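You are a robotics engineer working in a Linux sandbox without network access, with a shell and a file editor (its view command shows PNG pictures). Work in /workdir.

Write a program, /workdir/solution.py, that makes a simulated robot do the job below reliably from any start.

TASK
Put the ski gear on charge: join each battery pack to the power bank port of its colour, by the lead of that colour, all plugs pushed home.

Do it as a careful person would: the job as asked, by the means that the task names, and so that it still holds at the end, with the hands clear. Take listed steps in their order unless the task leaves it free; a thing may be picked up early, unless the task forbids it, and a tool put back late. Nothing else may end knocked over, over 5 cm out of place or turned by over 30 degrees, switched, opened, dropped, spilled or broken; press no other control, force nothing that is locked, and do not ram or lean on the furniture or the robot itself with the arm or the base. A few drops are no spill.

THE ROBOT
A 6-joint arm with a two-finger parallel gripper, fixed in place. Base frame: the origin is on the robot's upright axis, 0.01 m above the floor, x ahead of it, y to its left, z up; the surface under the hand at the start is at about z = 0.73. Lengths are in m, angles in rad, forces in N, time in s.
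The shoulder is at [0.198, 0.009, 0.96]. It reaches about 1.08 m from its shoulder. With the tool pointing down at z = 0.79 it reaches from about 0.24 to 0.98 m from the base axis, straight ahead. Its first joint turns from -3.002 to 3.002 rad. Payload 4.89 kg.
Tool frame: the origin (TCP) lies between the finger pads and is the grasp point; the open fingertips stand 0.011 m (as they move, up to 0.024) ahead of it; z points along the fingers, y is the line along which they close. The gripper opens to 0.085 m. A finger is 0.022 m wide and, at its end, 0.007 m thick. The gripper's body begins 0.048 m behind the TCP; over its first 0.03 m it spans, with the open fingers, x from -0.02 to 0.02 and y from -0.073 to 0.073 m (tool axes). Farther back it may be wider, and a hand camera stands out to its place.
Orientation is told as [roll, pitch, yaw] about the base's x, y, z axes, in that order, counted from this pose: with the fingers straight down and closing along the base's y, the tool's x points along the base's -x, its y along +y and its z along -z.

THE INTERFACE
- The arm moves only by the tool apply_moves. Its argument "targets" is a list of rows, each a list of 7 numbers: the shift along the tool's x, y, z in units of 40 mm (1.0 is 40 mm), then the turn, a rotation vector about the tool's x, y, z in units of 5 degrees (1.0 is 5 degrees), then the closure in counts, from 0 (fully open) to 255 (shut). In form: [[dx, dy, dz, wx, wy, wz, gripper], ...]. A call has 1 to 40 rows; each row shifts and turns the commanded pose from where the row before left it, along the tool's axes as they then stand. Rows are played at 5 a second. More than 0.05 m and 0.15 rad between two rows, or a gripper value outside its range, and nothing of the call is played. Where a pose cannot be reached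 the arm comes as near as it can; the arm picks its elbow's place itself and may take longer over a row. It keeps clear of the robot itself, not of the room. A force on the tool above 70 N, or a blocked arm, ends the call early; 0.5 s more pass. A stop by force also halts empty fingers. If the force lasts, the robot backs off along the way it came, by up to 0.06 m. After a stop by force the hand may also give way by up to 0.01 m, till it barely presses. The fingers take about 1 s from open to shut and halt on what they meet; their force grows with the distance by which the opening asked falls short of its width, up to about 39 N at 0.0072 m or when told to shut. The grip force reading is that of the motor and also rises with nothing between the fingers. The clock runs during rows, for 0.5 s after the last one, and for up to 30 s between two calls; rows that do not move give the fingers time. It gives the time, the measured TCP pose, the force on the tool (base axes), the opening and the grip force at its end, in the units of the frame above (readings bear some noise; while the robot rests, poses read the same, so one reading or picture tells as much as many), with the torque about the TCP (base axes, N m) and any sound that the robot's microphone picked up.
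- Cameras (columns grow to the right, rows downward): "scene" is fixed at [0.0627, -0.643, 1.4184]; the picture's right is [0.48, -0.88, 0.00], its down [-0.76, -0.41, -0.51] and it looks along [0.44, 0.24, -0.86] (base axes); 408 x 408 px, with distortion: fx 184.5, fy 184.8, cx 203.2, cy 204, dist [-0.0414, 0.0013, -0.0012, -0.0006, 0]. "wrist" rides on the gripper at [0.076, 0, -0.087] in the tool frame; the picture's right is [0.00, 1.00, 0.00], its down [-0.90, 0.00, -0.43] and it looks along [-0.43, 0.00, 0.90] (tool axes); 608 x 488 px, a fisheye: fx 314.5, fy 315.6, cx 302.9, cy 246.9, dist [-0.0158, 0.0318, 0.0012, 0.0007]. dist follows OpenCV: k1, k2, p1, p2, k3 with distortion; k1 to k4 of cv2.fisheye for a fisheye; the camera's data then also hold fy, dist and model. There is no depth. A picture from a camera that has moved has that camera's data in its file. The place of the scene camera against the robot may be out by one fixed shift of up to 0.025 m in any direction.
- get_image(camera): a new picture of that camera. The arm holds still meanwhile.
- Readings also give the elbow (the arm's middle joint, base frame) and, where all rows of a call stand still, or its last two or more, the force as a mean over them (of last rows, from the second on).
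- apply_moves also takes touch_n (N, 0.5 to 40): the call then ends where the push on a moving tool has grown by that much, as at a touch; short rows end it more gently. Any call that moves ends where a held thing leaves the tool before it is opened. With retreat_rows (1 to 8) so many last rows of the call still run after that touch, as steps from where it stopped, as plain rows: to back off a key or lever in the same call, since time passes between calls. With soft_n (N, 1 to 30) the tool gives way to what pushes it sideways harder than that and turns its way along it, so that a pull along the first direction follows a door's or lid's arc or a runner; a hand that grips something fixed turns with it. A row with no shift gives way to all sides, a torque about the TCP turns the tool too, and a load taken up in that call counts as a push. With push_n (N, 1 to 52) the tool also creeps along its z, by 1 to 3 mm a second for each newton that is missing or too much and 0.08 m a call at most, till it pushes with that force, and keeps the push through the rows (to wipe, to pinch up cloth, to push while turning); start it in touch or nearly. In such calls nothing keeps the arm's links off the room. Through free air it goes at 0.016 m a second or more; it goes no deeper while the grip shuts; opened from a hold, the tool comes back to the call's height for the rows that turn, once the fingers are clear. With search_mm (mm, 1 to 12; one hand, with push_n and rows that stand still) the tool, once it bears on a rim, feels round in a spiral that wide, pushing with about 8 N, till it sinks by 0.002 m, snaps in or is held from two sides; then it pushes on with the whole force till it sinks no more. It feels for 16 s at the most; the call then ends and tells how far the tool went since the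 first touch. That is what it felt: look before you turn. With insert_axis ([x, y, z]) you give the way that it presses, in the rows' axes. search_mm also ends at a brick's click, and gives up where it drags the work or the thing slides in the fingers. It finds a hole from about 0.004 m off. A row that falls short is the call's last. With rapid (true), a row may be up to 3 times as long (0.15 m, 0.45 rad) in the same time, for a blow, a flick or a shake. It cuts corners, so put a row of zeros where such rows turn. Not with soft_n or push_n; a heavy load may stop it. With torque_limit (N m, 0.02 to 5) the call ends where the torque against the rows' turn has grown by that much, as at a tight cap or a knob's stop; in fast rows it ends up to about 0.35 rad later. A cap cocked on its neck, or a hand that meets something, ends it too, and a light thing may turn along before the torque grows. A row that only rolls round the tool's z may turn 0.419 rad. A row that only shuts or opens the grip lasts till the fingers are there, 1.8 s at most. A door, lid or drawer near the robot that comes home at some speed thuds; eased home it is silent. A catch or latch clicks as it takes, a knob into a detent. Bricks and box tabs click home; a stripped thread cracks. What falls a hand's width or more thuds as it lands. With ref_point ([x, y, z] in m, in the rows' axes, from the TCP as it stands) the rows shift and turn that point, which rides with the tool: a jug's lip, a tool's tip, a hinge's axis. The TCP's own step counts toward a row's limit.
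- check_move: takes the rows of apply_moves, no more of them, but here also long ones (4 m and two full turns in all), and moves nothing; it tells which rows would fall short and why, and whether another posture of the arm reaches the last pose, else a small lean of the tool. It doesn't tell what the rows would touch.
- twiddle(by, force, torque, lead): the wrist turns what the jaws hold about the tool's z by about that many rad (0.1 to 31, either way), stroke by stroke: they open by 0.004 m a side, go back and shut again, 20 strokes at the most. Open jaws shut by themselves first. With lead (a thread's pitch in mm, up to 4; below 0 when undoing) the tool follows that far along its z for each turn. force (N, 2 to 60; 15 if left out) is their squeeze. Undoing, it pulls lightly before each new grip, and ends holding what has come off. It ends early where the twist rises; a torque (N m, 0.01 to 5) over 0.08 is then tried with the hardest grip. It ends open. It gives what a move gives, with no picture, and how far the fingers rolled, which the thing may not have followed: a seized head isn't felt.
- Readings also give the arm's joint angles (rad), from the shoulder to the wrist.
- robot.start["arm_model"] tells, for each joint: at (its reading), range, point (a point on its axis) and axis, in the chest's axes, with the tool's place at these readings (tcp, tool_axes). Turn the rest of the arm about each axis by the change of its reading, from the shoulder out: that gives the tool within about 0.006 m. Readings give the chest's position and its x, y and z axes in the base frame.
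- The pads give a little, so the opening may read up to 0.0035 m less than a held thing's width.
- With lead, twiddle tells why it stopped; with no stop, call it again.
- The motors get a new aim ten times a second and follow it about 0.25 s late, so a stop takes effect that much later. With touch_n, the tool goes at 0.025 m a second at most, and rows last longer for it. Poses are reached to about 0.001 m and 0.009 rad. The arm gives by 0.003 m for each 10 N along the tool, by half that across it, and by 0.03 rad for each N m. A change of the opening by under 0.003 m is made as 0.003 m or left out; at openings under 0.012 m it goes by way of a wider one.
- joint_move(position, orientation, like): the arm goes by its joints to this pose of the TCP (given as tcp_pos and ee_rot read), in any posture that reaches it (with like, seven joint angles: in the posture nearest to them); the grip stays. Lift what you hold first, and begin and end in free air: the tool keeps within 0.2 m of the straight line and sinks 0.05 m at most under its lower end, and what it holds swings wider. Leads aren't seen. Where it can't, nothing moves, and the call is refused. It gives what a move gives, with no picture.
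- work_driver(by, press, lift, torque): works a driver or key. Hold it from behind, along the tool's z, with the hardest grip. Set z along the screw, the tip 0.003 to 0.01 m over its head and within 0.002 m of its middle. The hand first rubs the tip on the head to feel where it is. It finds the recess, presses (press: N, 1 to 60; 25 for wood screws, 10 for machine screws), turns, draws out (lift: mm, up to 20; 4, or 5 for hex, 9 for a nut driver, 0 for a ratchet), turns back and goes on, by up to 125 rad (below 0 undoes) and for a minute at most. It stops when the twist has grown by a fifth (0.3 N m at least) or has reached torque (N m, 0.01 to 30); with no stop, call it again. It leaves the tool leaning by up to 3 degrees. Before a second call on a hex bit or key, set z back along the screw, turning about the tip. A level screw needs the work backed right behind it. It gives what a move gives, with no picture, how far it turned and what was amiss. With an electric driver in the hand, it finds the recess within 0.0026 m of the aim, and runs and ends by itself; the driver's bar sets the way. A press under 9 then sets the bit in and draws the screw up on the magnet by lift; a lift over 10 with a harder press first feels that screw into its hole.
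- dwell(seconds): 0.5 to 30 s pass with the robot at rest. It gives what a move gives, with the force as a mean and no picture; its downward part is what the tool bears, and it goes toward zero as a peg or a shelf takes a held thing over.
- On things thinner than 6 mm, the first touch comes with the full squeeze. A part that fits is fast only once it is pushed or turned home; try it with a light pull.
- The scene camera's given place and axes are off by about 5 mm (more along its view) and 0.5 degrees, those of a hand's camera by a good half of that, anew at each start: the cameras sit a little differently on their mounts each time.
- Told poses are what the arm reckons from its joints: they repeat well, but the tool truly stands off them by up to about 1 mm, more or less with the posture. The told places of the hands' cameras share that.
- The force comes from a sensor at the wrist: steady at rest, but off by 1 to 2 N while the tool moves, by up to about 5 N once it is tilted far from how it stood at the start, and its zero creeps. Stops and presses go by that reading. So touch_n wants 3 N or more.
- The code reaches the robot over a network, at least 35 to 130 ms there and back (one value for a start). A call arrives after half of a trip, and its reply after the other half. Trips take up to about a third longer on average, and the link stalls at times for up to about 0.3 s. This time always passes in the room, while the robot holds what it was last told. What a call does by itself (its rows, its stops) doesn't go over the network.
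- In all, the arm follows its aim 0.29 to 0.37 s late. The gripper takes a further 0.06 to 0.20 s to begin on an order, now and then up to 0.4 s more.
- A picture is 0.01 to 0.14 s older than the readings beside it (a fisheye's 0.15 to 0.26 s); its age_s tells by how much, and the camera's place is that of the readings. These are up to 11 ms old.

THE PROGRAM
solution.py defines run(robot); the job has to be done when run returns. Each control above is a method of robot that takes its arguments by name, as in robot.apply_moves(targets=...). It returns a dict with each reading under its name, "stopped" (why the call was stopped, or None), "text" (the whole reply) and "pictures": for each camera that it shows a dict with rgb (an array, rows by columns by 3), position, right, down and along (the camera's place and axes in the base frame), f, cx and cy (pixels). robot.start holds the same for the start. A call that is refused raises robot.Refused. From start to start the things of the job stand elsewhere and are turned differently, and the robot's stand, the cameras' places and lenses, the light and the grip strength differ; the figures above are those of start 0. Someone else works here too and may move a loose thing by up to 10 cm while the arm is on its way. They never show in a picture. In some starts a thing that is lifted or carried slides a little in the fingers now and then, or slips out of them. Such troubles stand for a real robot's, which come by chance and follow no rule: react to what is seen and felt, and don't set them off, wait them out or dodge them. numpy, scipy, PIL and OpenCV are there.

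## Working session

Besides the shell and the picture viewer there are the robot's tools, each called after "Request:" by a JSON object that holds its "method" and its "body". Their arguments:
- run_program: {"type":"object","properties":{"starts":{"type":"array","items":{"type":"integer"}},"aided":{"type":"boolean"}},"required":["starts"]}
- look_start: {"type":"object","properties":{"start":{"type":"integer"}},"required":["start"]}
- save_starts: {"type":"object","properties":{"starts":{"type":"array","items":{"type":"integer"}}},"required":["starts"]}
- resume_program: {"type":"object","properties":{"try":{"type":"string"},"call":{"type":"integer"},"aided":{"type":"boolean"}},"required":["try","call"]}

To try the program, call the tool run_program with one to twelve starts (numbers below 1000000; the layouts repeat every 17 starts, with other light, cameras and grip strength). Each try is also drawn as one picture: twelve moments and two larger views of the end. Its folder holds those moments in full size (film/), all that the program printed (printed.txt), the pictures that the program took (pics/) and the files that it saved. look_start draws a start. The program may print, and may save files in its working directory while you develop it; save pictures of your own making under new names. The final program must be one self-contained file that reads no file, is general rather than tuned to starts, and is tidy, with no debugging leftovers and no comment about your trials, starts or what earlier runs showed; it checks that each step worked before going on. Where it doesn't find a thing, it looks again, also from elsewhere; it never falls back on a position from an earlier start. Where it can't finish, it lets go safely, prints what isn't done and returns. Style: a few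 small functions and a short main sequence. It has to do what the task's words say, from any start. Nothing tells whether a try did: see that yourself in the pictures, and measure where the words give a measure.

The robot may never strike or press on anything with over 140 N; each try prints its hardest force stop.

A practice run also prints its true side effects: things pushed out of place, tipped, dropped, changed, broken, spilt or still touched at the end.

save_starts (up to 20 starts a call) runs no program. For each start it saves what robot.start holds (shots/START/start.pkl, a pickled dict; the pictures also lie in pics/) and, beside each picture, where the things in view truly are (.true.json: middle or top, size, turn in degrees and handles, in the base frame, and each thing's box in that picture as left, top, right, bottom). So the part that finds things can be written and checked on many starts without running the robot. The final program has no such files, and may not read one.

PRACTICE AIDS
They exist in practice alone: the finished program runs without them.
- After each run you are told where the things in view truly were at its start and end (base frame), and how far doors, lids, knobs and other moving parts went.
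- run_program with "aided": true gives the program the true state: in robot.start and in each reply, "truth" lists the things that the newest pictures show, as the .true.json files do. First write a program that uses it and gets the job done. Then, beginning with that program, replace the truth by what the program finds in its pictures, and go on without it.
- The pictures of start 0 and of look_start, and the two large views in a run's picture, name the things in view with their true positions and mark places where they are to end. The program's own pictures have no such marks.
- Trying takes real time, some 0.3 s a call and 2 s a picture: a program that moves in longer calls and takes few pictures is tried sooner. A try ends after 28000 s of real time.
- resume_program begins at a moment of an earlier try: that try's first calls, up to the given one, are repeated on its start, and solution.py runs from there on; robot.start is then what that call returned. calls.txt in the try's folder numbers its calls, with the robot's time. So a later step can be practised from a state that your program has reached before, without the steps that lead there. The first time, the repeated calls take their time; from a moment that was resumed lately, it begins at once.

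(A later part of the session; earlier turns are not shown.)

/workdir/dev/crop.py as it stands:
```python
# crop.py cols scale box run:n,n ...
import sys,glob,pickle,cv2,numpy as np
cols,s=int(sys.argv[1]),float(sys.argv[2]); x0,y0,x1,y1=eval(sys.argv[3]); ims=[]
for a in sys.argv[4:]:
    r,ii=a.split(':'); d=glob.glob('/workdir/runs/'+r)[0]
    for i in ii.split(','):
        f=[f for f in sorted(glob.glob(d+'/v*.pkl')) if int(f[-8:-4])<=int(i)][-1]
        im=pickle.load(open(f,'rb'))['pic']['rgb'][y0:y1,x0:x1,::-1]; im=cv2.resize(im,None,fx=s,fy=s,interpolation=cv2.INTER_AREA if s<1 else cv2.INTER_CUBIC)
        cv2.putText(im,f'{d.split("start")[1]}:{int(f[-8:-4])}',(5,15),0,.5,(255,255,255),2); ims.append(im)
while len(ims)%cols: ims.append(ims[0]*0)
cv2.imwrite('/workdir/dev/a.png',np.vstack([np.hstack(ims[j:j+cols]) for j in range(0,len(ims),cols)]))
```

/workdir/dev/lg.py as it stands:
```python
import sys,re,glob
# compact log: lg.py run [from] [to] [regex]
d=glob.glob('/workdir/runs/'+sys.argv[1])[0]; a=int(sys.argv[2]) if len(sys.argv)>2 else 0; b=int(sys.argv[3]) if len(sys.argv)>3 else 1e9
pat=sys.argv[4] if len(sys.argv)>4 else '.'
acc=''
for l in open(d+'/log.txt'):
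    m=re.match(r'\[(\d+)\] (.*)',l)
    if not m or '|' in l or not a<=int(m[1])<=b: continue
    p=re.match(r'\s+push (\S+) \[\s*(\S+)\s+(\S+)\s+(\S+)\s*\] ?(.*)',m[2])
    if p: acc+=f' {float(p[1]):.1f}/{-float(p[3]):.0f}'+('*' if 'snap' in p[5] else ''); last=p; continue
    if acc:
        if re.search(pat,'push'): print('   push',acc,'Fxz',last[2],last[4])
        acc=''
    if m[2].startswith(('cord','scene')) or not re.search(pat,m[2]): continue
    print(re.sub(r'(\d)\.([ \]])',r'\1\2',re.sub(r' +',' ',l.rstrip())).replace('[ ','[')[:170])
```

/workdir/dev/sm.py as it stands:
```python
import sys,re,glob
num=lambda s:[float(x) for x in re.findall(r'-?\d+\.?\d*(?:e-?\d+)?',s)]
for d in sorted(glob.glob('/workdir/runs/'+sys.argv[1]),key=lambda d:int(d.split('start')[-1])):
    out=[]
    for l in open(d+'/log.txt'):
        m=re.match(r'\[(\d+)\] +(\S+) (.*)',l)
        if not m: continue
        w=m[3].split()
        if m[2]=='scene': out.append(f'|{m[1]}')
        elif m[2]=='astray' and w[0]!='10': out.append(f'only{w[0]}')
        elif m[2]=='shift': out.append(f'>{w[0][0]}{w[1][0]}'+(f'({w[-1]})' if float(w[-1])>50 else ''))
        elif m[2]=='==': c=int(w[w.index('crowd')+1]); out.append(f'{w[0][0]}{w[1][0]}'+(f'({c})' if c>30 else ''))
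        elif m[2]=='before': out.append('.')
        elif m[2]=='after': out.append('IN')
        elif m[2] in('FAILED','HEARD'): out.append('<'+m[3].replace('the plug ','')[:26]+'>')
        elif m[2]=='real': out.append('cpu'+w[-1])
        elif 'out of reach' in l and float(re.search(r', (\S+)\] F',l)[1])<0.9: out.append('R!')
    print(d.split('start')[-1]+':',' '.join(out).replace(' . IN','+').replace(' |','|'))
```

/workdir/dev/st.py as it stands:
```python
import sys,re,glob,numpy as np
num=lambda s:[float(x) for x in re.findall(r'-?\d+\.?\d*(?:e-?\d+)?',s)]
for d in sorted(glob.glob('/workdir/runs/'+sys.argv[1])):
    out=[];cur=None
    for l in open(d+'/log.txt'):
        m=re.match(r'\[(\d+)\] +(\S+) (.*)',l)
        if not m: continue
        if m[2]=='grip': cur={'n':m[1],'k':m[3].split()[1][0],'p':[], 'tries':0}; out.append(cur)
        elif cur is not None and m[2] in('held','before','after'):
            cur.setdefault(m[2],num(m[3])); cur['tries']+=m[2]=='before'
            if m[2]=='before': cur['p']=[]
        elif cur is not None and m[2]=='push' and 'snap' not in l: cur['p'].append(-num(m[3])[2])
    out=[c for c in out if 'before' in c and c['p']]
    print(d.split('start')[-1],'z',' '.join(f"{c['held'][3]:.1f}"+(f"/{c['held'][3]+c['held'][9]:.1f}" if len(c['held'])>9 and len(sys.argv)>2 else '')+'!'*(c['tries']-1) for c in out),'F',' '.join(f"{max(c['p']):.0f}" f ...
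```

Request:
{"method": "run_program", "body": {"starts": [2,12,16,7,8,9,1,14], "aided": true}}

```text
start 2: the program ran to its end; ended at 1603 s after 816 calls; force stops 0; side effects: none; picture: runs/021_start2/film.png
truly, at the start (base frame, m): red charging lead middle [0.462, -0.641, 0.75]; red flat plug middle [0.499, -0.736, 0.753], turned -172.0 degrees; red round plug middle [0.454, -0.743, 0.753], turned -172.0 degrees; orange charging lead middle [0.58, -0.635, 0.75]; orange flat plug middle [0.61, -0.732, 0.753], turned -175.0 degrees; orange round plug middle [0.564, -0.736, 0.753], turned -175.0 degrees; yellow charging lead middle [0.376, -0.626, 0.75]; yellow flat plug middle [0.396, -0.726, 0.753], turned 179.0 degrees; yellow round plug middle [0.35, -0.725, 0.753], turned 179.0 degrees; blue charging lead middle [0.282, -0.605, 0.751]; blue flat plug middle [0.307, -0.705, 0.753], turned -177.0 degrees; blue round plug middle [0.264, -0.703, 0.754], turned -177.0 degrees; green charging lead middle [0.218, -0.639, 0.752]; green flat plug middle [0.202, -0.738, 0.753], turned 161.0 degrees; green round plug middle [0.159, -0.724, 0.753], turned 159.0 degrees
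truly, at the end (base frame, m): red charging lead middle [0.504, -0.731, 0.782]; red flat plug middle [0.375, -0.788, 0.792], turned -7.0 degrees; red round plug middle [0.62, -0.814, 0.792], turned -6.0 degrees; orange charging lead middle [0.491, -0.711, 0.774]; orange flat plug middle [0.409, -0.791, 0.792], turned -6.0 degrees; orange round plug middle [0.555, -0.807, 0.792], turned -6.0 degrees; yellow charging lead middle [0.425, -0.703, 0.773]; yellow flat plug middle [0.341, -0.784, 0.792], turned -6.0 degrees; yellow round plug middle [0.49, -0.8, 0.792], turned -6.0 degrees; blue charging lead middle [0.238, -0.679, 0.771]; blue flat plug middle [0.274, -0.777, 0.792], turned 174.0 degrees; blue round plug middle [0.192, -0.769, 0.792], turned 174.0 degrees; green charging lead middle [0.226, -0.686, 0.772]; green flat plug middle [0.307, -0.781, 0.792], turned 174.0 degrees; carousel post middle [-0.075, -0.795, 0.827], turned 174.0 degrees; turntable spindle middle [-0.157, -0.786, 0.841], turned 174.0 degrees
All ten plugs are home.

start 12: the program ran to its end; ended at 1787 s after 942 calls; force stops 0; side effects: none; picture: runs/021_start12/film.png
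truly, at the start (base frame, m): red charging lead middle [0.512, -0.571, 0.748]; red flat plug middle [0.552, -0.664, 0.751], turned -170.0 degrees; red round plug middle [0.507, -0.673, 0.751], turned -170.0 degrees; orange charging lead middle [0.607, -0.542, 0.747]; orange flat plug middle [0.669, -0.623, 0.751], turned -155.0 degrees; orange round plug middle [0.627, -0.642, 0.751], turned -155.0 degrees; yellow charging lead middle [0.438, -0.643, 0.748]; yellow flat plug middle [0.466, -0.741, 0.751], turned -177.0 degrees; yellow round plug middle [0.42, -0.744, 0.751], turned -177.0 degrees; blue charging lead middle [0.344, -0.64, 0.748]; blue flat plug middle [0.377, -0.737, 0.751], turned -174.0 degrees; blue round plug middle [0.331, -0.742, 0.751], turned -174.0 degrees; green charging lead middle [0.276, -0.628, 0.748]; green flat plug middle [0.282, -0.729, 0.751], turned 170.0 degrees; green round plug middle [0.237, -0.722, 0.751], turned 170.0 degrees; finial nut middle [-0.09, -0.661, 0.757], turned -2.0 degrees
truly, at the end (base frame, m): red charging lead middle [0.58, -0.706, 0.782]; red flat plug middle [0.455, -0.772, 0.79], turned -2.0 degrees; red round plug middle [0.701, -0.781, 0.79], turned -1.0 degrees; orange charging lead middle [0.567, -0.686, 0.775]; orange flat plug middle [0.49, -0.774, 0.79], turned -3.0 degrees; orange round plug middle [0.636, -0.779, 0.79], turned -2.0 degrees; yellow charging lead middle [0.502, -0.686, 0.772]; yellow flat plug middle [0.421, -0.771, 0.79], turned -2.0 degrees; yellow round plug middle [0.571, -0.777, 0.79], turned -2.0 degrees; blue charging lead middle [0.312, -0.673, 0.771]; blue flat plug middle [0.354, -0.769, 0.79], turned 178.0 degrees; blue round plug middle [0.271, -0.766, 0.79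], turned 178.0 degrees; green charging lead middle [0.23, -0.624, 0.765]; green flat plug middle [0.303, -0.633, 0.754], turned -73.0 degrees; green round plug middle [0.206, -0.764, 0.791], turned 178.0 degrees; nougat middle [0.85, -0.625, 0.755], turned -89.0 degrees
Not done: these plugs are not home: green flat, blue flat, yellow flat, yellow round, red flat, red round, orange flat, orange round

start 16: the program ran to its end; ended at 1545 s after 802 calls; force stops 0; side effects: none; picture: runs/021_start16/film.png
truly, at the start (base frame, m): red charging lead middle [0.539, -0.37, 0.734]; red flat plug middle [0.555, -0.47, 0.737], turned 178.0 degrees; red round plug middle [0.509, -0.468, 0.737], turned 177.0 degrees; orange charging lead middle [0.572, -0.403, 0.735]; orange flat plug middle [0.648, -0.47, 0.737], turned -144.0 degrees; orange round plug middle [0.611, -0.498, 0.737], turned -144.0 degrees; yellow charging lead middle [0.474, -0.457, 0.734]; yellow flat plug middle [0.504, -0.554, 0.737], turned -176.0 degrees; yellow round plug middle [0.459, -0.558, 0.737], turned -176.0 degrees; blue charging lead middle [0.333, -0.471, 0.734]; blue flat plug middle [0.383, -0.56, 0.737], turned -164.0 degrees; blue round plug middle [0.338, -0.573, 0.737], turned -164.0 degrees; green charging lead middle [0.297, -0.412, 0.735]; green flat plug middle [0.29, -0.512, 0.737], turned 164.0 degrees; green round plug middle [0.246, -0.501, 0.737], turned 162.0 degrees; carousel post middle [0.008, -0.677, 0.811], turned -176.0 degrees
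truly, at the end (base frame, m): red charging lead middle [0.572, -0.518, 0.77]; red flat plug middle [0.45, -0.595, 0.776], turned 3.0 degrees; red round plug middle [0.695, -0.579, 0.776], turned 4.0 degrees; orange charging lead middle [0.553, -0.495, 0.766]; orange flat plug middle [0.484, -0.593, 0.776], turned 4.0 degrees; orange round plug middle [0.631, -0.583, 0.776], turned 4.0 degrees; yellow charging lead middle [0.485, -0.503, 0.758]; yellow flat plug middle [0.416, -0.597, 0.776], turned 4.0 degrees; yellow round plug middle [0.566, -0.587, 0.776], turned 4.0 degrees; blue charging lead middle [0.3, -0.509, 0.755]; blue flat plug middle [0.348, -0.601, 0.776], turned -176.0 degrees; blue round plug middle [0.267, -0.607, 0.776], turned -176.0 degrees; green charging lead middle [0.287, -0.521, 0.757]; green flat plug middle [0.382, -0.599, 0.776], turned -176.0 degrees; green round plug middle [0.202, -0.611, 0.776], turned -176.0 degrees; carousel post middle [0.008, -0.677, 0.811], turned -176.0 degrees
All ten plugs are home.

start 7: the program ran to its end; ended at 1964 s after 956 calls; force stops 0; side effects: none; picture: runs/021_start7/film.png
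truly, at the start (base frame, m): red charging lead middle [0.627, -0.427, 0.744]; red flat plug middle [0.602, -0.526, 0.747], turned 152.0 degrees; red round plug middle [0.562, -0.504, 0.748], turned 151.0 degrees; orange charging lead middle [0.694, -0.46, 0.744]; orange flat plug middle [0.715, -0.559, 0.747], turned -180.0 degrees; orange round plug middle [0.669, -0.559, 0.748], turned -180.0 degrees; yellow charging lead middle [0.507, -0.429, 0.744]; yellow flat plug middle [0.513, -0.53, 0.747], turned 170.0 degrees; yellow round plug middle [0.467, -0.522, 0.748], turned 170.0 degrees; blue charging lead middle [0.347, -0.424, 0.744]; blue flat plug middle [0.381, -0.52, 0.747], turned -173.0 degrees; blue round plug middle [0.336, -0.525, 0.748], turned -173.0 degrees; green charging lead middle [0.221, -0.447, 0.744]; green flat plug middle [0.257, -0.542, 0.747], turned -172.0 degrees; green round plug middle [0.212, -0.548, 0.748], turned -172.0 degrees; carousel post middle [0.032, -0.677, 0.821], turned -177.0 degrees
truly, at the end (base frame, m): red charging lead middle [0.594, -0.523, 0.778]; red flat plug middle [0.476, -0.6, 0.787], turned 2.0 degrees; red round plug middle [0.721, -0.587, 0.787], turned 4.0 degrees; orange charging lead middle [0.579, -0.502, 0.773]; orange flat plug middle [0.51, -0.598, 0.786], turned 3.0 degrees; orange round plug middle [0.656, -0.59, 0.786], turned 3.0 degrees; yellow charging lead middle [0.512, -0.508, 0.768]; yellow flat plug middle [0.442, -0.602, 0.786], turned 3.0 degrees; yellow round plug middle [0.591, -0.594, 0.786], turned 3.0 degrees; blue charging lead middle [0.327, -0.513, 0.764]; blue flat plug middle [0.374, -0.606, 0.787], turned -177.0 degrees; blue round plug middle [0.292, -0.61, 0.786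], turned -177.0 degrees; green charging lead middle [0.274, -0.471, 0.76]; green flat plug middle [0.384, -0.461, 0.75], turned -115.0 degrees; green round plug middle [0.227, -0.614, 0.786], turned -177.0 degrees; shortbread middle [0.86, -0.512, 0.752], turned -90.0 degrees
Not done: these plugs are not home: green flat

start 8: the program ran to its end; ended at 1571 s after 780 calls; force stops 0; side effects: none; picture: runs/021_start8/film.png
truly, at the start (base frame, m): red charging lead middle [0.482, -0.588, 0.738]; red flat plug middle [0.501, -0.687, 0.739], turned 180.0 degrees; red round plug middle [0.456, -0.686, 0.74], turned 180.0 degrees; orange charging lead middle [0.544, -0.63, 0.737]; orange flat plug middle [0.6, -0.716, 0.739], turned -162.0 degrees; orange round plug middle [0.556, -0.73, 0.74], turned -163.0 degrees; yellow charging lead middle [0.413, -0.606, 0.736]; yellow flat plug middle [0.408, -0.707, 0.739], turned 164.0 degrees; yellow round plug middle [0.364, -0.695, 0.74], turned 164.0 degrees; blue charging lead middle [0.32, -0.555, 0.736]; blue flat plug middle [0.319, -0.657, 0.739], turned 166.0 degrees; blue round plug middle [0.274, -0.646, 0.74], turned 166.0 degrees; green charging lead middle [0.226, -0.518, 0.736]; green flat plug middle [0.223, -0.62, 0.739], turned 166.0 degrees; green round plug middle [0.179, -0.609, 0.74], turned 166.0 degrees; carousel post middle [-0.08, -0.724, 0.813], turned 172.0 degrees
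truly, at the end (base frame, m): red charging lead middle [0.502, -0.68, 0.772]; red flat plug middle [0.371, -0.733, 0.779], turned -8.0 degrees; red round plug middle [0.614, -0.768, 0.779], turned -8.0 degrees; orange charging lead middle [0.489, -0.657, 0.769]; orange flat plug middle [0.404, -0.738, 0.779], turned -8.0 degrees; orange round plug middle [0.55, -0.759, 0.779], turned -8.0 degrees; yellow charging lead middle [0.424, -0.65, 0.761]; yellow flat plug middle [0.337, -0.729, 0.778], turned -9.0 degrees; yellow round plug middle [0.485, -0.749, 0.779], turned -8.0 degrees; blue charging lead middle [0.241, -0.619, 0.758]; blue flat plug middle [0.269, -0.719, 0.779], turned 172.0 degrees; blue round plug middle [0.188, -0.708, 0.779], turned 172.0 degrees; green charging lead middle [0.225, -0.626, 0.759]; green flat plug middle [0.303, -0.724, 0.779], turned 172.0 degrees; green round plug middle [0.124, -0.699, 0.779], turned 172.0 degrees; carousel post middle [-0.08, -0.724, 0.813], turned 172.0 degrees
All ten plugs are home.

start 9: the program ran to its end; ended at 1556 s after 817 calls; force stops 0; side effects: none; picture: runs/021_start9/film.png
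truly, at the start (base frame, m): red charging lead middle [0.427, -0.692, 0.751]; red flat plug middle [0.443, -0.793, 0.754], turned 176.0 degrees; red round plug middle [0.397, -0.79, 0.754], turned 176.0 degrees; orange charging lead middle [0.511, -0.705, 0.751]; orange flat plug middle [0.544, -0.801, 0.754], turned -174.0 degrees; orange round plug middle [0.498, -0.806, 0.754], turned -174.0 degrees; yellow charging lead middle [0.313, -0.657, 0.751]; yellow flat plug middle [0.336, -0.756, 0.754], turned -179.0 degrees; yellow round plug middle [0.29, -0.757, 0.754], turned -179.0 degrees; blue charging lead middle [0.213, -0.598, 0.751]; blue flat plug middle [0.216, -0.7, 0.754], turned 169.0 degrees; blue round plug middle [0.171, -0.691, 0.754], turned 169.0 degrees; green charging lead middle [0.091, -0.59, 0.751]; green flat plug middle [0.094, -0.692, 0.754], turned 169.0 degrees; green round plug middle [0.049, -0.683, 0.754], turned 169.0 degrees; carousel post middle [-0.153, -0.743, 0.828], turned 167.0 degrees
truly, at the end (base frame, m): red charging lead middle [0.43, -0.753, 0.785]; red flat plug middle [0.295, -0.793, 0.793], turned -14.0 degrees; red round plug middle [0.534, -0.85, 0.793], turned -13.0 degrees; orange charging lead middle [0.421, -0.73, 0.778]; orange flat plug middle [0.328, -0.801, 0.793], turned -14.0 degrees; orange round plug middle [0.471, -0.835, 0.794], turned -13.0 degrees; yellow charging lead middle [0.355, -0.716, 0.774]; yellow flat plug middle [0.262, -0.786, 0.793], turned -13.0 degrees; yellow round plug middle [0.407, -0.82, 0.793], turned -13.0 degrees; blue charging lead middle [0.179, -0.669, 0.784]; blue flat plug middle [0.195, -0.77, 0.793], turned 167.0 degrees; blue round plug middle [0.116, -0.752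, 0.793], turned 167.0 degrees; green charging lead middle [0.16, -0.674, 0.774]; green flat plug middle [0.228, -0.778, 0.793], turned 167.0 degrees; green round plug middle [0.052, -0.737, 0.793], turned 167.0 degrees; carousel post middle [-0.153, -0.743, 0.828], turned 167.0 degrees
All ten plugs are home.

start 1: the program ran to its end; ended at 1653 s after 827 calls; force stops 0; side effects: none; picture: runs/021_start1/film.png
truly, at the start (base frame, m): red charging lead middle [0.553, -0.497, 0.748]; red flat plug middle [0.583, -0.594, 0.751], turned -176.0 degrees; red round plug middle [0.537, -0.597, 0.752], turned -176.0 degrees; orange charging lead middle [0.737, -0.543, 0.748]; orange flat plug middle [0.725, -0.644, 0.751], turned 160.0 degrees; orange round plug middle [0.681, -0.629, 0.752], turned 160.0 degrees; yellow charging lead middle [0.462, -0.506, 0.748]; yellow flat plug middle [0.496, -0.601, 0.751], turned -173.0 degrees; yellow round plug middle [0.451, -0.607, 0.752], turned -173.0 degrees; blue charging lead middle [0.364, -0.52, 0.749]; blue flat plug middle [0.375, -0.621, 0.751], turned 174.0 degrees; blue round plug middle [0.329, -0.616, 0.752], turned 174.0 degrees; green charging lead middle [0.355, -0.458, 0.749]; green flat plug middle [0.302, -0.545, 0.752], turned 134.0 degrees; green round plug middle [0.268, -0.512, 0.752], turned 135.0 degrees
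truly, at the end (base frame, m): red charging lead middle [0.596, -0.604, 0.783]; red flat plug middle [0.469, -0.664, 0.791], turned -6.0 degrees; red round plug middle [0.713, -0.686, 0.791], turned -4.0 degrees; orange charging lead middle [0.583, -0.583, 0.776]; orange flat plug middle [0.502, -0.667, 0.791], turned -5.0 degrees; orange round plug middle [0.648, -0.68, 0.791], turned -5.0 degrees; yellow charging lead middle [0.518, -0.578, 0.771]; yellow flat plug middle [0.435, -0.661, 0.791], turned -5.0 degrees; yellow round plug middle [0.584, -0.674, 0.791], turned -5.0 degrees; blue charging lead middle [0.331, -0.556, 0.769]; blue flat plug middle [0.367, -0.655, 0.79], turned 175.0 degrees; blue round plug middle [0.285, -0.648, 0.791], turned 175.0 degrees; green charging lead middle [0.318, -0.566, 0.769]; green flat plug middle [0.4, -0.658, 0.791], turned 176.0 degrees; green round plug middle [0.22, -0.642, 0.791], turned 175.0 degrees; carousel post middle [0.018, -0.677, 0.825], turned 175.0 degrees
All ten plugs are home.

start 14: the program ran to its end; ended at 1748 s after 900 calls; force stops 0; side effects: none; picture: runs/021_start14/film.png
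truly, at the start (base frame, m): red charging lead middle [0.313, -0.586, 0.747]; red flat plug middle [0.372, -0.669, 0.75], turned -158.0 degrees; red round plug middle [0.329, -0.686, 0.751], turned -157.0 degrees; orange charging lead middle [0.522, -0.611, 0.747]; orange flat plug middle [0.48, -0.704, 0.75], turned 143.0 degrees; orange round plug middle [0.443, -0.676, 0.751], turned 143.0 degrees; yellow charging lead middle [0.292, -0.643, 0.748]; yellow flat plug middle [0.295, -0.745, 0.75], turned 169.0 degrees; yellow round plug middle [0.25, -0.736, 0.751], turned 169.0 degrees; blue charging lead middle [0.193, -0.629, 0.747]; blue flat plug middle [0.203, -0.73, 0.75], turned 173.0 degrees; blue round plug middle [0.158, -0.725, 0.751], turned 173.0 degrees; green charging lead middle [0.118, -0.557, 0.747]; green flat plug middle [0.116, -0.658, 0.75], turned 166.0 degrees; green round plug middle [0.071, -0.647, 0.751], turned 166.0 degrees
truly, at the end (base frame, m): red charging lead middle [0.389, -0.744, 0.782]; red flat plug middle [0.254, -0.79, 0.79], turned -12.0 degrees; red round plug middle [0.495, -0.838, 0.79], turned -10.0 degrees; orange charging lead middle [0.378, -0.72, 0.778]; orange flat plug middle [0.288, -0.797, 0.79], turned -11.0 degrees; orange round plug middle [0.432, -0.825, 0.79], turned -11.0 degrees; yellow charging lead middle [0.314, -0.71, 0.773]; yellow flat plug middle [0.221, -0.784, 0.79], turned -11.0 degrees; yellow round plug middle [0.368, -0.813, 0.789], turned -11.0 degrees; blue charging lead middle [0.128, -0.669, 0.768]; blue flat plug middle [0.154, -0.771, 0.79], turned 169.0 degrees; blue round plug middle [0.074, -0.755, 0.789], turned 169.0 degrees; green charging lead middle [0.122, -0.68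, 0.772]; green flat plug middle [0.188, -0.777, 0.79], turned 169.0 degrees; green round plug middle [0.01, -0.743, 0.79], turned 169.0 degrees; shortbread middle [0.649, -0.799, 0.755], turned -104.0 degrees
All ten plugs are home.
```

```bash
cd /workdir/dev; cp -r ../parts ../parts_021; python3 sm.py '021*'; python3 st.py '021*'
```

```text
1: |44 >ol|84 >rl|124 >yl|164 >gl(150)|204 >gl(329)|242 >gl(60)|280 >bl|320|334 gr+|378 gf .+|435 br+|478 bf+|523 yf+|567 yr(39)+|611 rf+|657 <repress rf>|693 rr+|738 of+|782 or+|827 cpu102.3
2: |44 >ol|82 >rl|122 >yl|160 >bl(134)|199 >gl(546)|237 >gl(101)|275 >bl|313|327 gr+|372 gf+|417 br+|459 bf(101) >bf(101)|483 bf(94)+|526 yf+|569 yr+|615 rf+|661 rr+|705 of+|749 or(73) >or(73)|772 or+|816 cpu109.6
7: |44 >yl|84 >bl|124|150 >gl|189 >rl|229 >ol|270 >rl|308|322 gr+|364 gf <is not in the fingers>|392 gf <is not in the fingers>|420 gf <is not in the fingers>|448 gf <is not in the fingers>|476 br+|518 bf+|560 yf+|603 yr(55)+|648 rf+|692 rr+|736 of+|780 or+|825 gf(265) >gf(265)|848 gf(46) <is not in the fingers>|875 gf <is not in the fingers>|902 gf <is not in the fingers>|929 gf <is not in the fingers>|956 cpu135.7
8: |44 >ol|83 >yl|122 >bl|163 >rl|202 >rl|240 >gl(91)|281|295 gr+|339 gf+|382 br+|424 bf(32)+|468 yf+|512 yr(59) .+|569 <repress yr>|603 rf+|648 rr+|690 of+|736 or+|780 cpu109.5
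9: |44 >ol|85 >yl|125 >bl|166 >gl|205 >rl|246 >bl|284 >bl(64)|322 >gl(233)|360|374 gr+|418 gf+|462 br+|506 bf+|552 yf+|596 yr+|640 rf+|684 rr+|727 of+|772 or(68)+|817 cpu104.4
12: |44 >ol|84 >rl|122|148 >yl|186 >bl|226 >gl|264|278 gr+|322 gf <is not in the fingers>|350 gf(64) <is not in the fingers>|378 gf <is not in the fingers>|407 gf <is not in the fingers>|435 br+|478 bf+|521 yf+|564 yr(83) >yr(83)|587 yr+|631 rf+|675 rr+|721 of(39)+|765 or(60)+|809 gf(151) >gf(151)|832 gf(126) <pop> <did not get to its socket>|858 <repress gr>|899 br(90)+|942 cpu137.2
14: |44 >ol|82 >gl|120 >bl|160 >rl(134)|198 >yl(323)|236 >bl|274 >yl|312|326 gr+|369 gf(173) >gf(173)|394 gf+|438 br+|480 bf(98) >bf(98)|503 bf(42) <something is under the fin>|525 bf(53) <something is under the fin>|547 bf(61) <something is under the fin>|569 yf(85) >yf(85)|592 yf+|635 yr(61)+|680 rf+|725 rr+|769 of+|814 or+|857 bf+|900 cpu133.2
16: |44 >gl|82 >bl|122 >yl|162 >ol(320)|202 >rl|240 >ol|278|292 gr+|335 gf(89) >gf(89)|360 gf(205) >gf(205)|383 gf(42)+|429 br+|471 bf+|514 yf+|557 yr+|601 rf+|646 rr(117) >rr(117)|669 rr+|714 of+|758 or(31)+|802 cpu106.5
1 z -0.1 -1.0! -0.2 0.3 0.4 -0.2 0.3 0.8 -1.0 -0.1 F 18 14 10 20 21 19 39 22 13 23
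12 z 0.4 0.9 0.9 0.6 1.4 -0.2 0.7 0.0 1.4 -1.1 F 14 11 15 11 18 11 21 11 18 10
14 z 0.1 0.5 1.7 -0.5 -1.8 -0.4 0.6 -0.7 -0.1 0.9 F 10 13 10 14 13 21 20 21 9 13
16 z 0.1 -0.1 0.4 0.3 -0.6 0.2 -0.5 -0.2 -0.7 -0.4 F 12 25 11 12 14 21 18 15 17 15
2 z 1.0 -0.4 0.8 -0.3 -0.2 -0.3 -0.4 -0.1 -0.2 0.2 F 20 24 9 13 11 18 23 9 15 14
7 z 1.5 0.9 0.2 0.5 -1.3 1.1 1.5 0.0 1.6 F 9 11 11 11 12 15 18 11 20
8 z 0.9 0.9 0.2 1.0 -0.4 -2.7! -0.1 0.7 -0.7 0.8 F 18 17 11 20 18 37 16 12 25 20
9 z 0.6 -0.1 1.0 0.2 0.3 0.2 -0.2 0.6 0.1 -0.9 F 19 18 12 21 16 19 10 12 21 21
```

```bash
cd /workdir/dev && python3 lg.py '021*t7' 320 476 '==|grip|held'; python3 lg.py '021*t12' 270 435 '==|grip|held'; python3 top.py 4 0.58 '021*t7:322,364,392,420' '021*t12:278,322,350,832' '021*t14:326,369,438,480' '021*t16:292,335,360,646'
```

```text
[322] == green round 0.07484 [207.2 -177.8 6.2][-0 -4 -3] crowd 0 true [0.4 -0.8 -0.5][0 4 0]
[330] grip 0.0127 round
[332] held 0.05828 [-0.2 0 1.5][0 0 0] true [0.2 0.2 -1.5][0 -0 -0]
[364] == green flat 0.07831 [130.3 -121.7 8.3][-2 -2 35] crowd 0 true [0.8 -0.6 -0.6][2 1 17]
[372] grip 0.0109 flat
[392] == green flat 0.08587 [119.4 -172.2 8.4][1 2 44] crowd 0 true [0.7 -0.9 -0.6][-1 -2 1]
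[400] grip 0.0112 flat
[420] == green flat 0.07241 [123.2 -161.6 9 ][-3 -1 33] crowd 0 true [1.5 0.5 -0.3][-2 -3 89]
[428] grip 0.0109 flat
[448] == green flat 0.07416 [116 -171.3 8.7][-2 1 34] crowd 2 true [1.5 -0.5 -1 ][-2 -2 90]
[456] grip 0.0109 flat
[476] == blue round 0.06369 [82.7 -172.3 6 ][1 2 5] crowd 0 true [0.1 -0.3 -0.3][-1 -2 -0]
[278] == green round 0.09166 [194.9 -173.3 6.1][0 -2 -1] crowd 0 true [-0.6 -0.7 -1.5][-0 2 0]
[286] grip 0.0128 round
[288] held 0.04762 [-0.1 0 0.4][0 -0 0] true [0.6 -1.6 -1.5][0 0 0]
[322] == green flat 0.07222 [131 -152.7 7.8][-0 -1 46] crowd 0 true [-0.2 -1 -0.3][0 1 20]
[330] grip 0.0111 flat
[350] == green flat 0.08333 [126.2 -166.9 8.5][1 2 48] crowd 64 true [-0.4 -1.2 -1 ][-1 -2 -1]
[358] grip 0.0111 flat
[378] == green flat 0.09495 [139.8 -160.6 8.3][-1 -3 32] crowd 0 true [0 0.2 -0.8][3 -1 90]
[386] grip 0.0107 flat
[407] == green flat 0.07808 [130.1 -169.9 8 ][1 1 36] crowd 3 true [0.9 -0.2 -0.5][-1 1 96]
[415] grip 0.0107 flat
[435] == blue round 0.07717 [99.3 -171.2 6 ][1 1 1] crowd 0 true [-0 -1.2 -1.4][-1 -1 0]
```

View /workdir/dev/a.png

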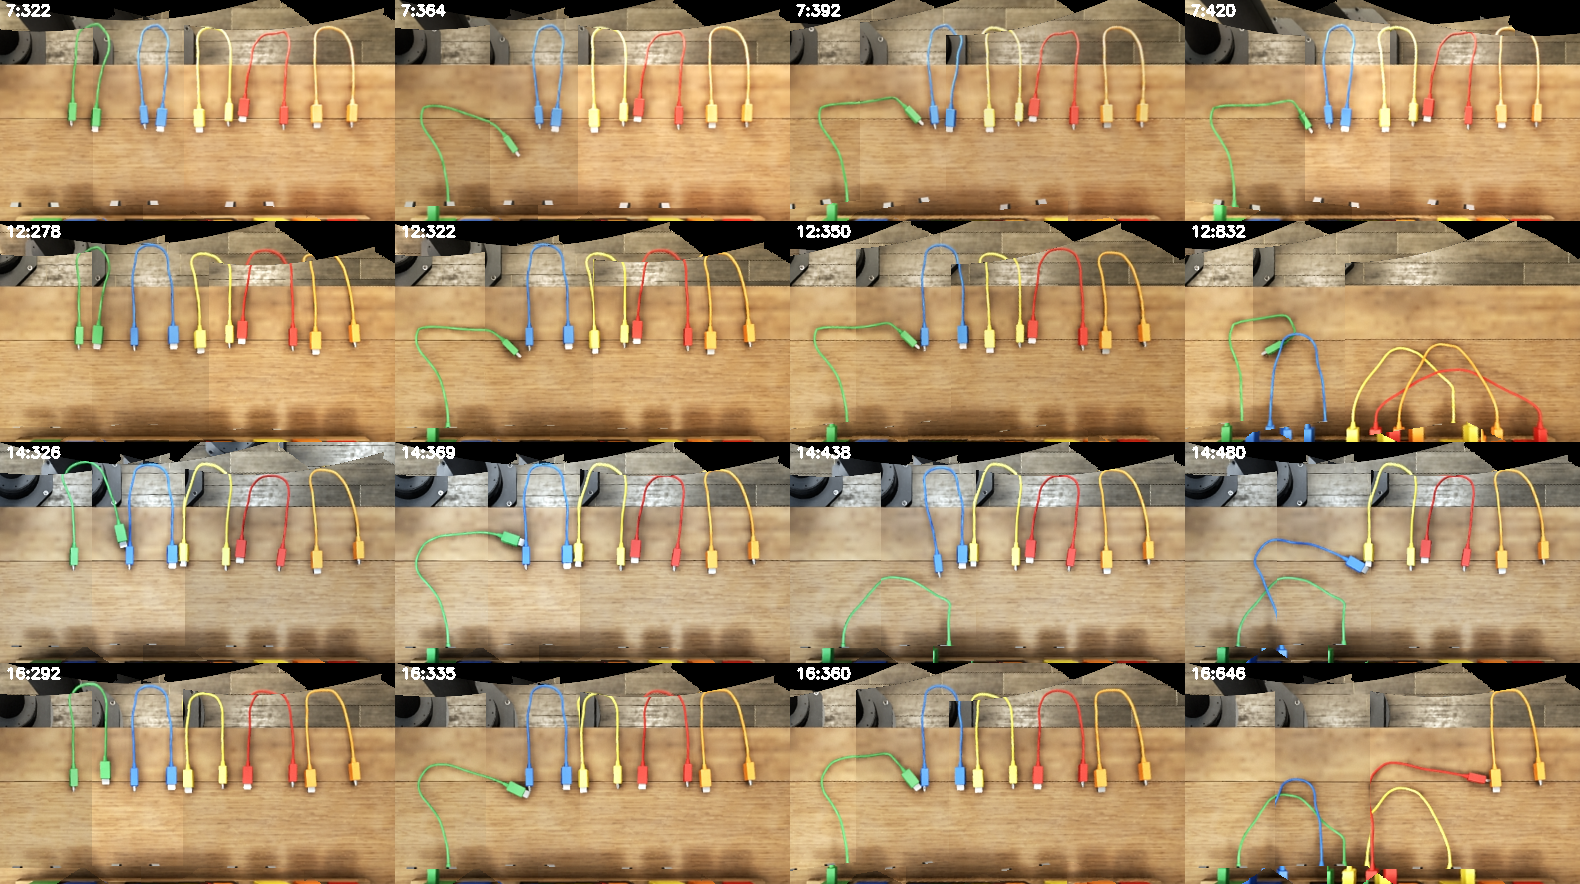

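```bash
cd /workdir/dev && python3 lg.py '021*t14' 500 570 '==|down|hover'; python3 lg.py '021*t12' 805 860 '==|grip|held|HEARD'; python3 lg.py '021*t1' 378 435 'push|held|before|after';  python3 lg.py '021*t1' 611 693 'push|held|before|after'; python3 lg.py '021*t8' 512 603 '==|push|held|before|after|bottom|grip'; python3 crop.py 4 0.65 0,0,608,488 '021*t14:509,531' '021*t12:838' '021*t8:518'
```

```text
[503] == blue flat 0.05863 [23.8 -145.7 6.1][1 -1 32] crowd 42 true [-0.8 -0.4 -0.9][-1 1 0]
[508] hover 0.02941 [-0.19 -0.67 0.17]
[509] down [-0.89 0.16 -10.76] True [-0.59 0.9 0.9 ]
[525] == blue flat 0.09871 [23.7 -145.6 6.4][1 2 32] crowd 53 true [-0.7 -0.6 -1.2][-1 -2 0]
[530] hover 0.02432 [-0.07 -1.05 0.05]
[531] down [-1.13 -0.08 -10.32] True [-0.68 0.88 0.5 ]
[547] == blue flat 0.09857 [23.8 -145.6 6 ][1 -1 32] crowd 61 true [-0.8 -0.5 -0.9][-1 1 0]
[552] hover 0.03802 [-0.1 -1 0.15]
[553] down [0.2 -0.58 -11.44] True [-1.23 1.08 1.9 ]
[569] == yellow flat 0.06142 [12.3 -178.7 6.5][1 1 1] crowd 85 true [-1.3 1.2 -1.4][1 1 180]
[809] == green flat 0.1008 [141.9 -157.5 9.2][-2 -1 29] crowd 151 true [0.7 -0.2 -1.7][-1 -2 90]
[832] == green flat 0.1234 [175.6 -152 8.8][-2 2 -60] crowd 126 true [0.8 0.7 -1.2][-2 1 163]
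[840] grip 0.0115 flat
[842] HEARD pop
[389] held 0.0555 [-0.4 -0 -1 ][0 0 -0] true [-0 -0.8 -0.9][-4 -0 0]
[392] before [-0.4 -2.2 -1.7][-4 0 0] [1.58 -0.86 -0.3 ]
   push  0.0/-0 2.2/-0 2.5/5 2.6/10 2.9/17 3.1/23 Fxz 2.35 3.5
[402] held 0.0431 [-0.6 0 -0.3][0 0 0] true [0.5 -0.6 -0.9][-3 0 0]
[405] before [0.7 -3.1 -0.8][-3 0 0] [1.76 -0.65 -0.2 ]
   push  0.0/-0 2.3/0 3.8/2 4.6/5 5.8/9 6.6/13 7.5/14 10.9/10* 11.3/15* 11.4/20* 11.7/27* Fxz 1.55 2.1
[419] after [-0.4 -0.1 1.2][-2 0 0] [1.42 -2.38 -4.1 ]
[622] held 0.03028 [-0.5 -0 0.3][0 -0 0] true [0.5 1.8 0.3][-35 0 -180]
[625] before [0.2 -0.1 0.2][-5 0 -180] [1.66 -0.55 0.1 ]
   push  0.0/-0 1.2/-0 2.5/3 3.5/5 4.4/8 5.4/11 6.4/14 6.5/17 7.1/23 7.3/27 9.0/29 9.2/33 9.4/39 Fxz 0.99 2.1
[641] after [-0.6 -0.1 1.2][-4 0 -180] [-1.19 -2.42 -3.3 ]
   push  0.0/-0 1.4/-0 3.1/2 5.2/4 6.5/5 6.5/10 6.6/16 8.4/17* 8.5/23* 8.7/28* Fxz 2.44 0.6
[512] == yellow round 0.1158 [-70.9 -156.9 7.2][6 0 71] crowd 59 true [-1 2.1 -1.1][6 0 179]
[519] bottom [-0.78 -0.34 -2.49] [2.56 -0.25 5.1 ]
[523] grip 0.0128 round
[525] held 0.04622 [-0.4 -0 -2.7][0 -0 0] true [0.2 2.7 -0.2][-34 -0 180]
[528] before [-0.4 0.9 -0.6][-6 0 -180] [0.3 0.75 0.1 ]
   push  0.0/-0 0.3/3 0.5/10 0.7/14 1.0/22 Fxz 3.4 3.1
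[536] held 0.03988 [-0.2 0 -2.7][0 0 -0] true [0.4 3 0.1][-35 0 180]
[539] before [0.6 1 0.4][-6 0 -180] [0.31 0.65 0.1 ]
   push  0.0/-0 1.2/3 1.6/8 1.7/15 5.3/9 5.8/13 6.4/21 6.6/25 6.7/28 6.9/31 7.6/37 Fxz 3.83 2.3
[553] after [-0.4 -1 2.4][-6 0 -180] [-4.57 0.87 -3.9 ]
   push  0.0/-0 0.9/2 2.2/4 2.2/8 4.1/9* 5.0/11* 5.4/18* 5.6/22* Fxz 2.22 0.
[603] == red flat 0.04245 [-89.6 -183.4 5.7][1 -1 -7] crowd 0 true [-0.2 0.2 -0.4][1 -1 -179]
```

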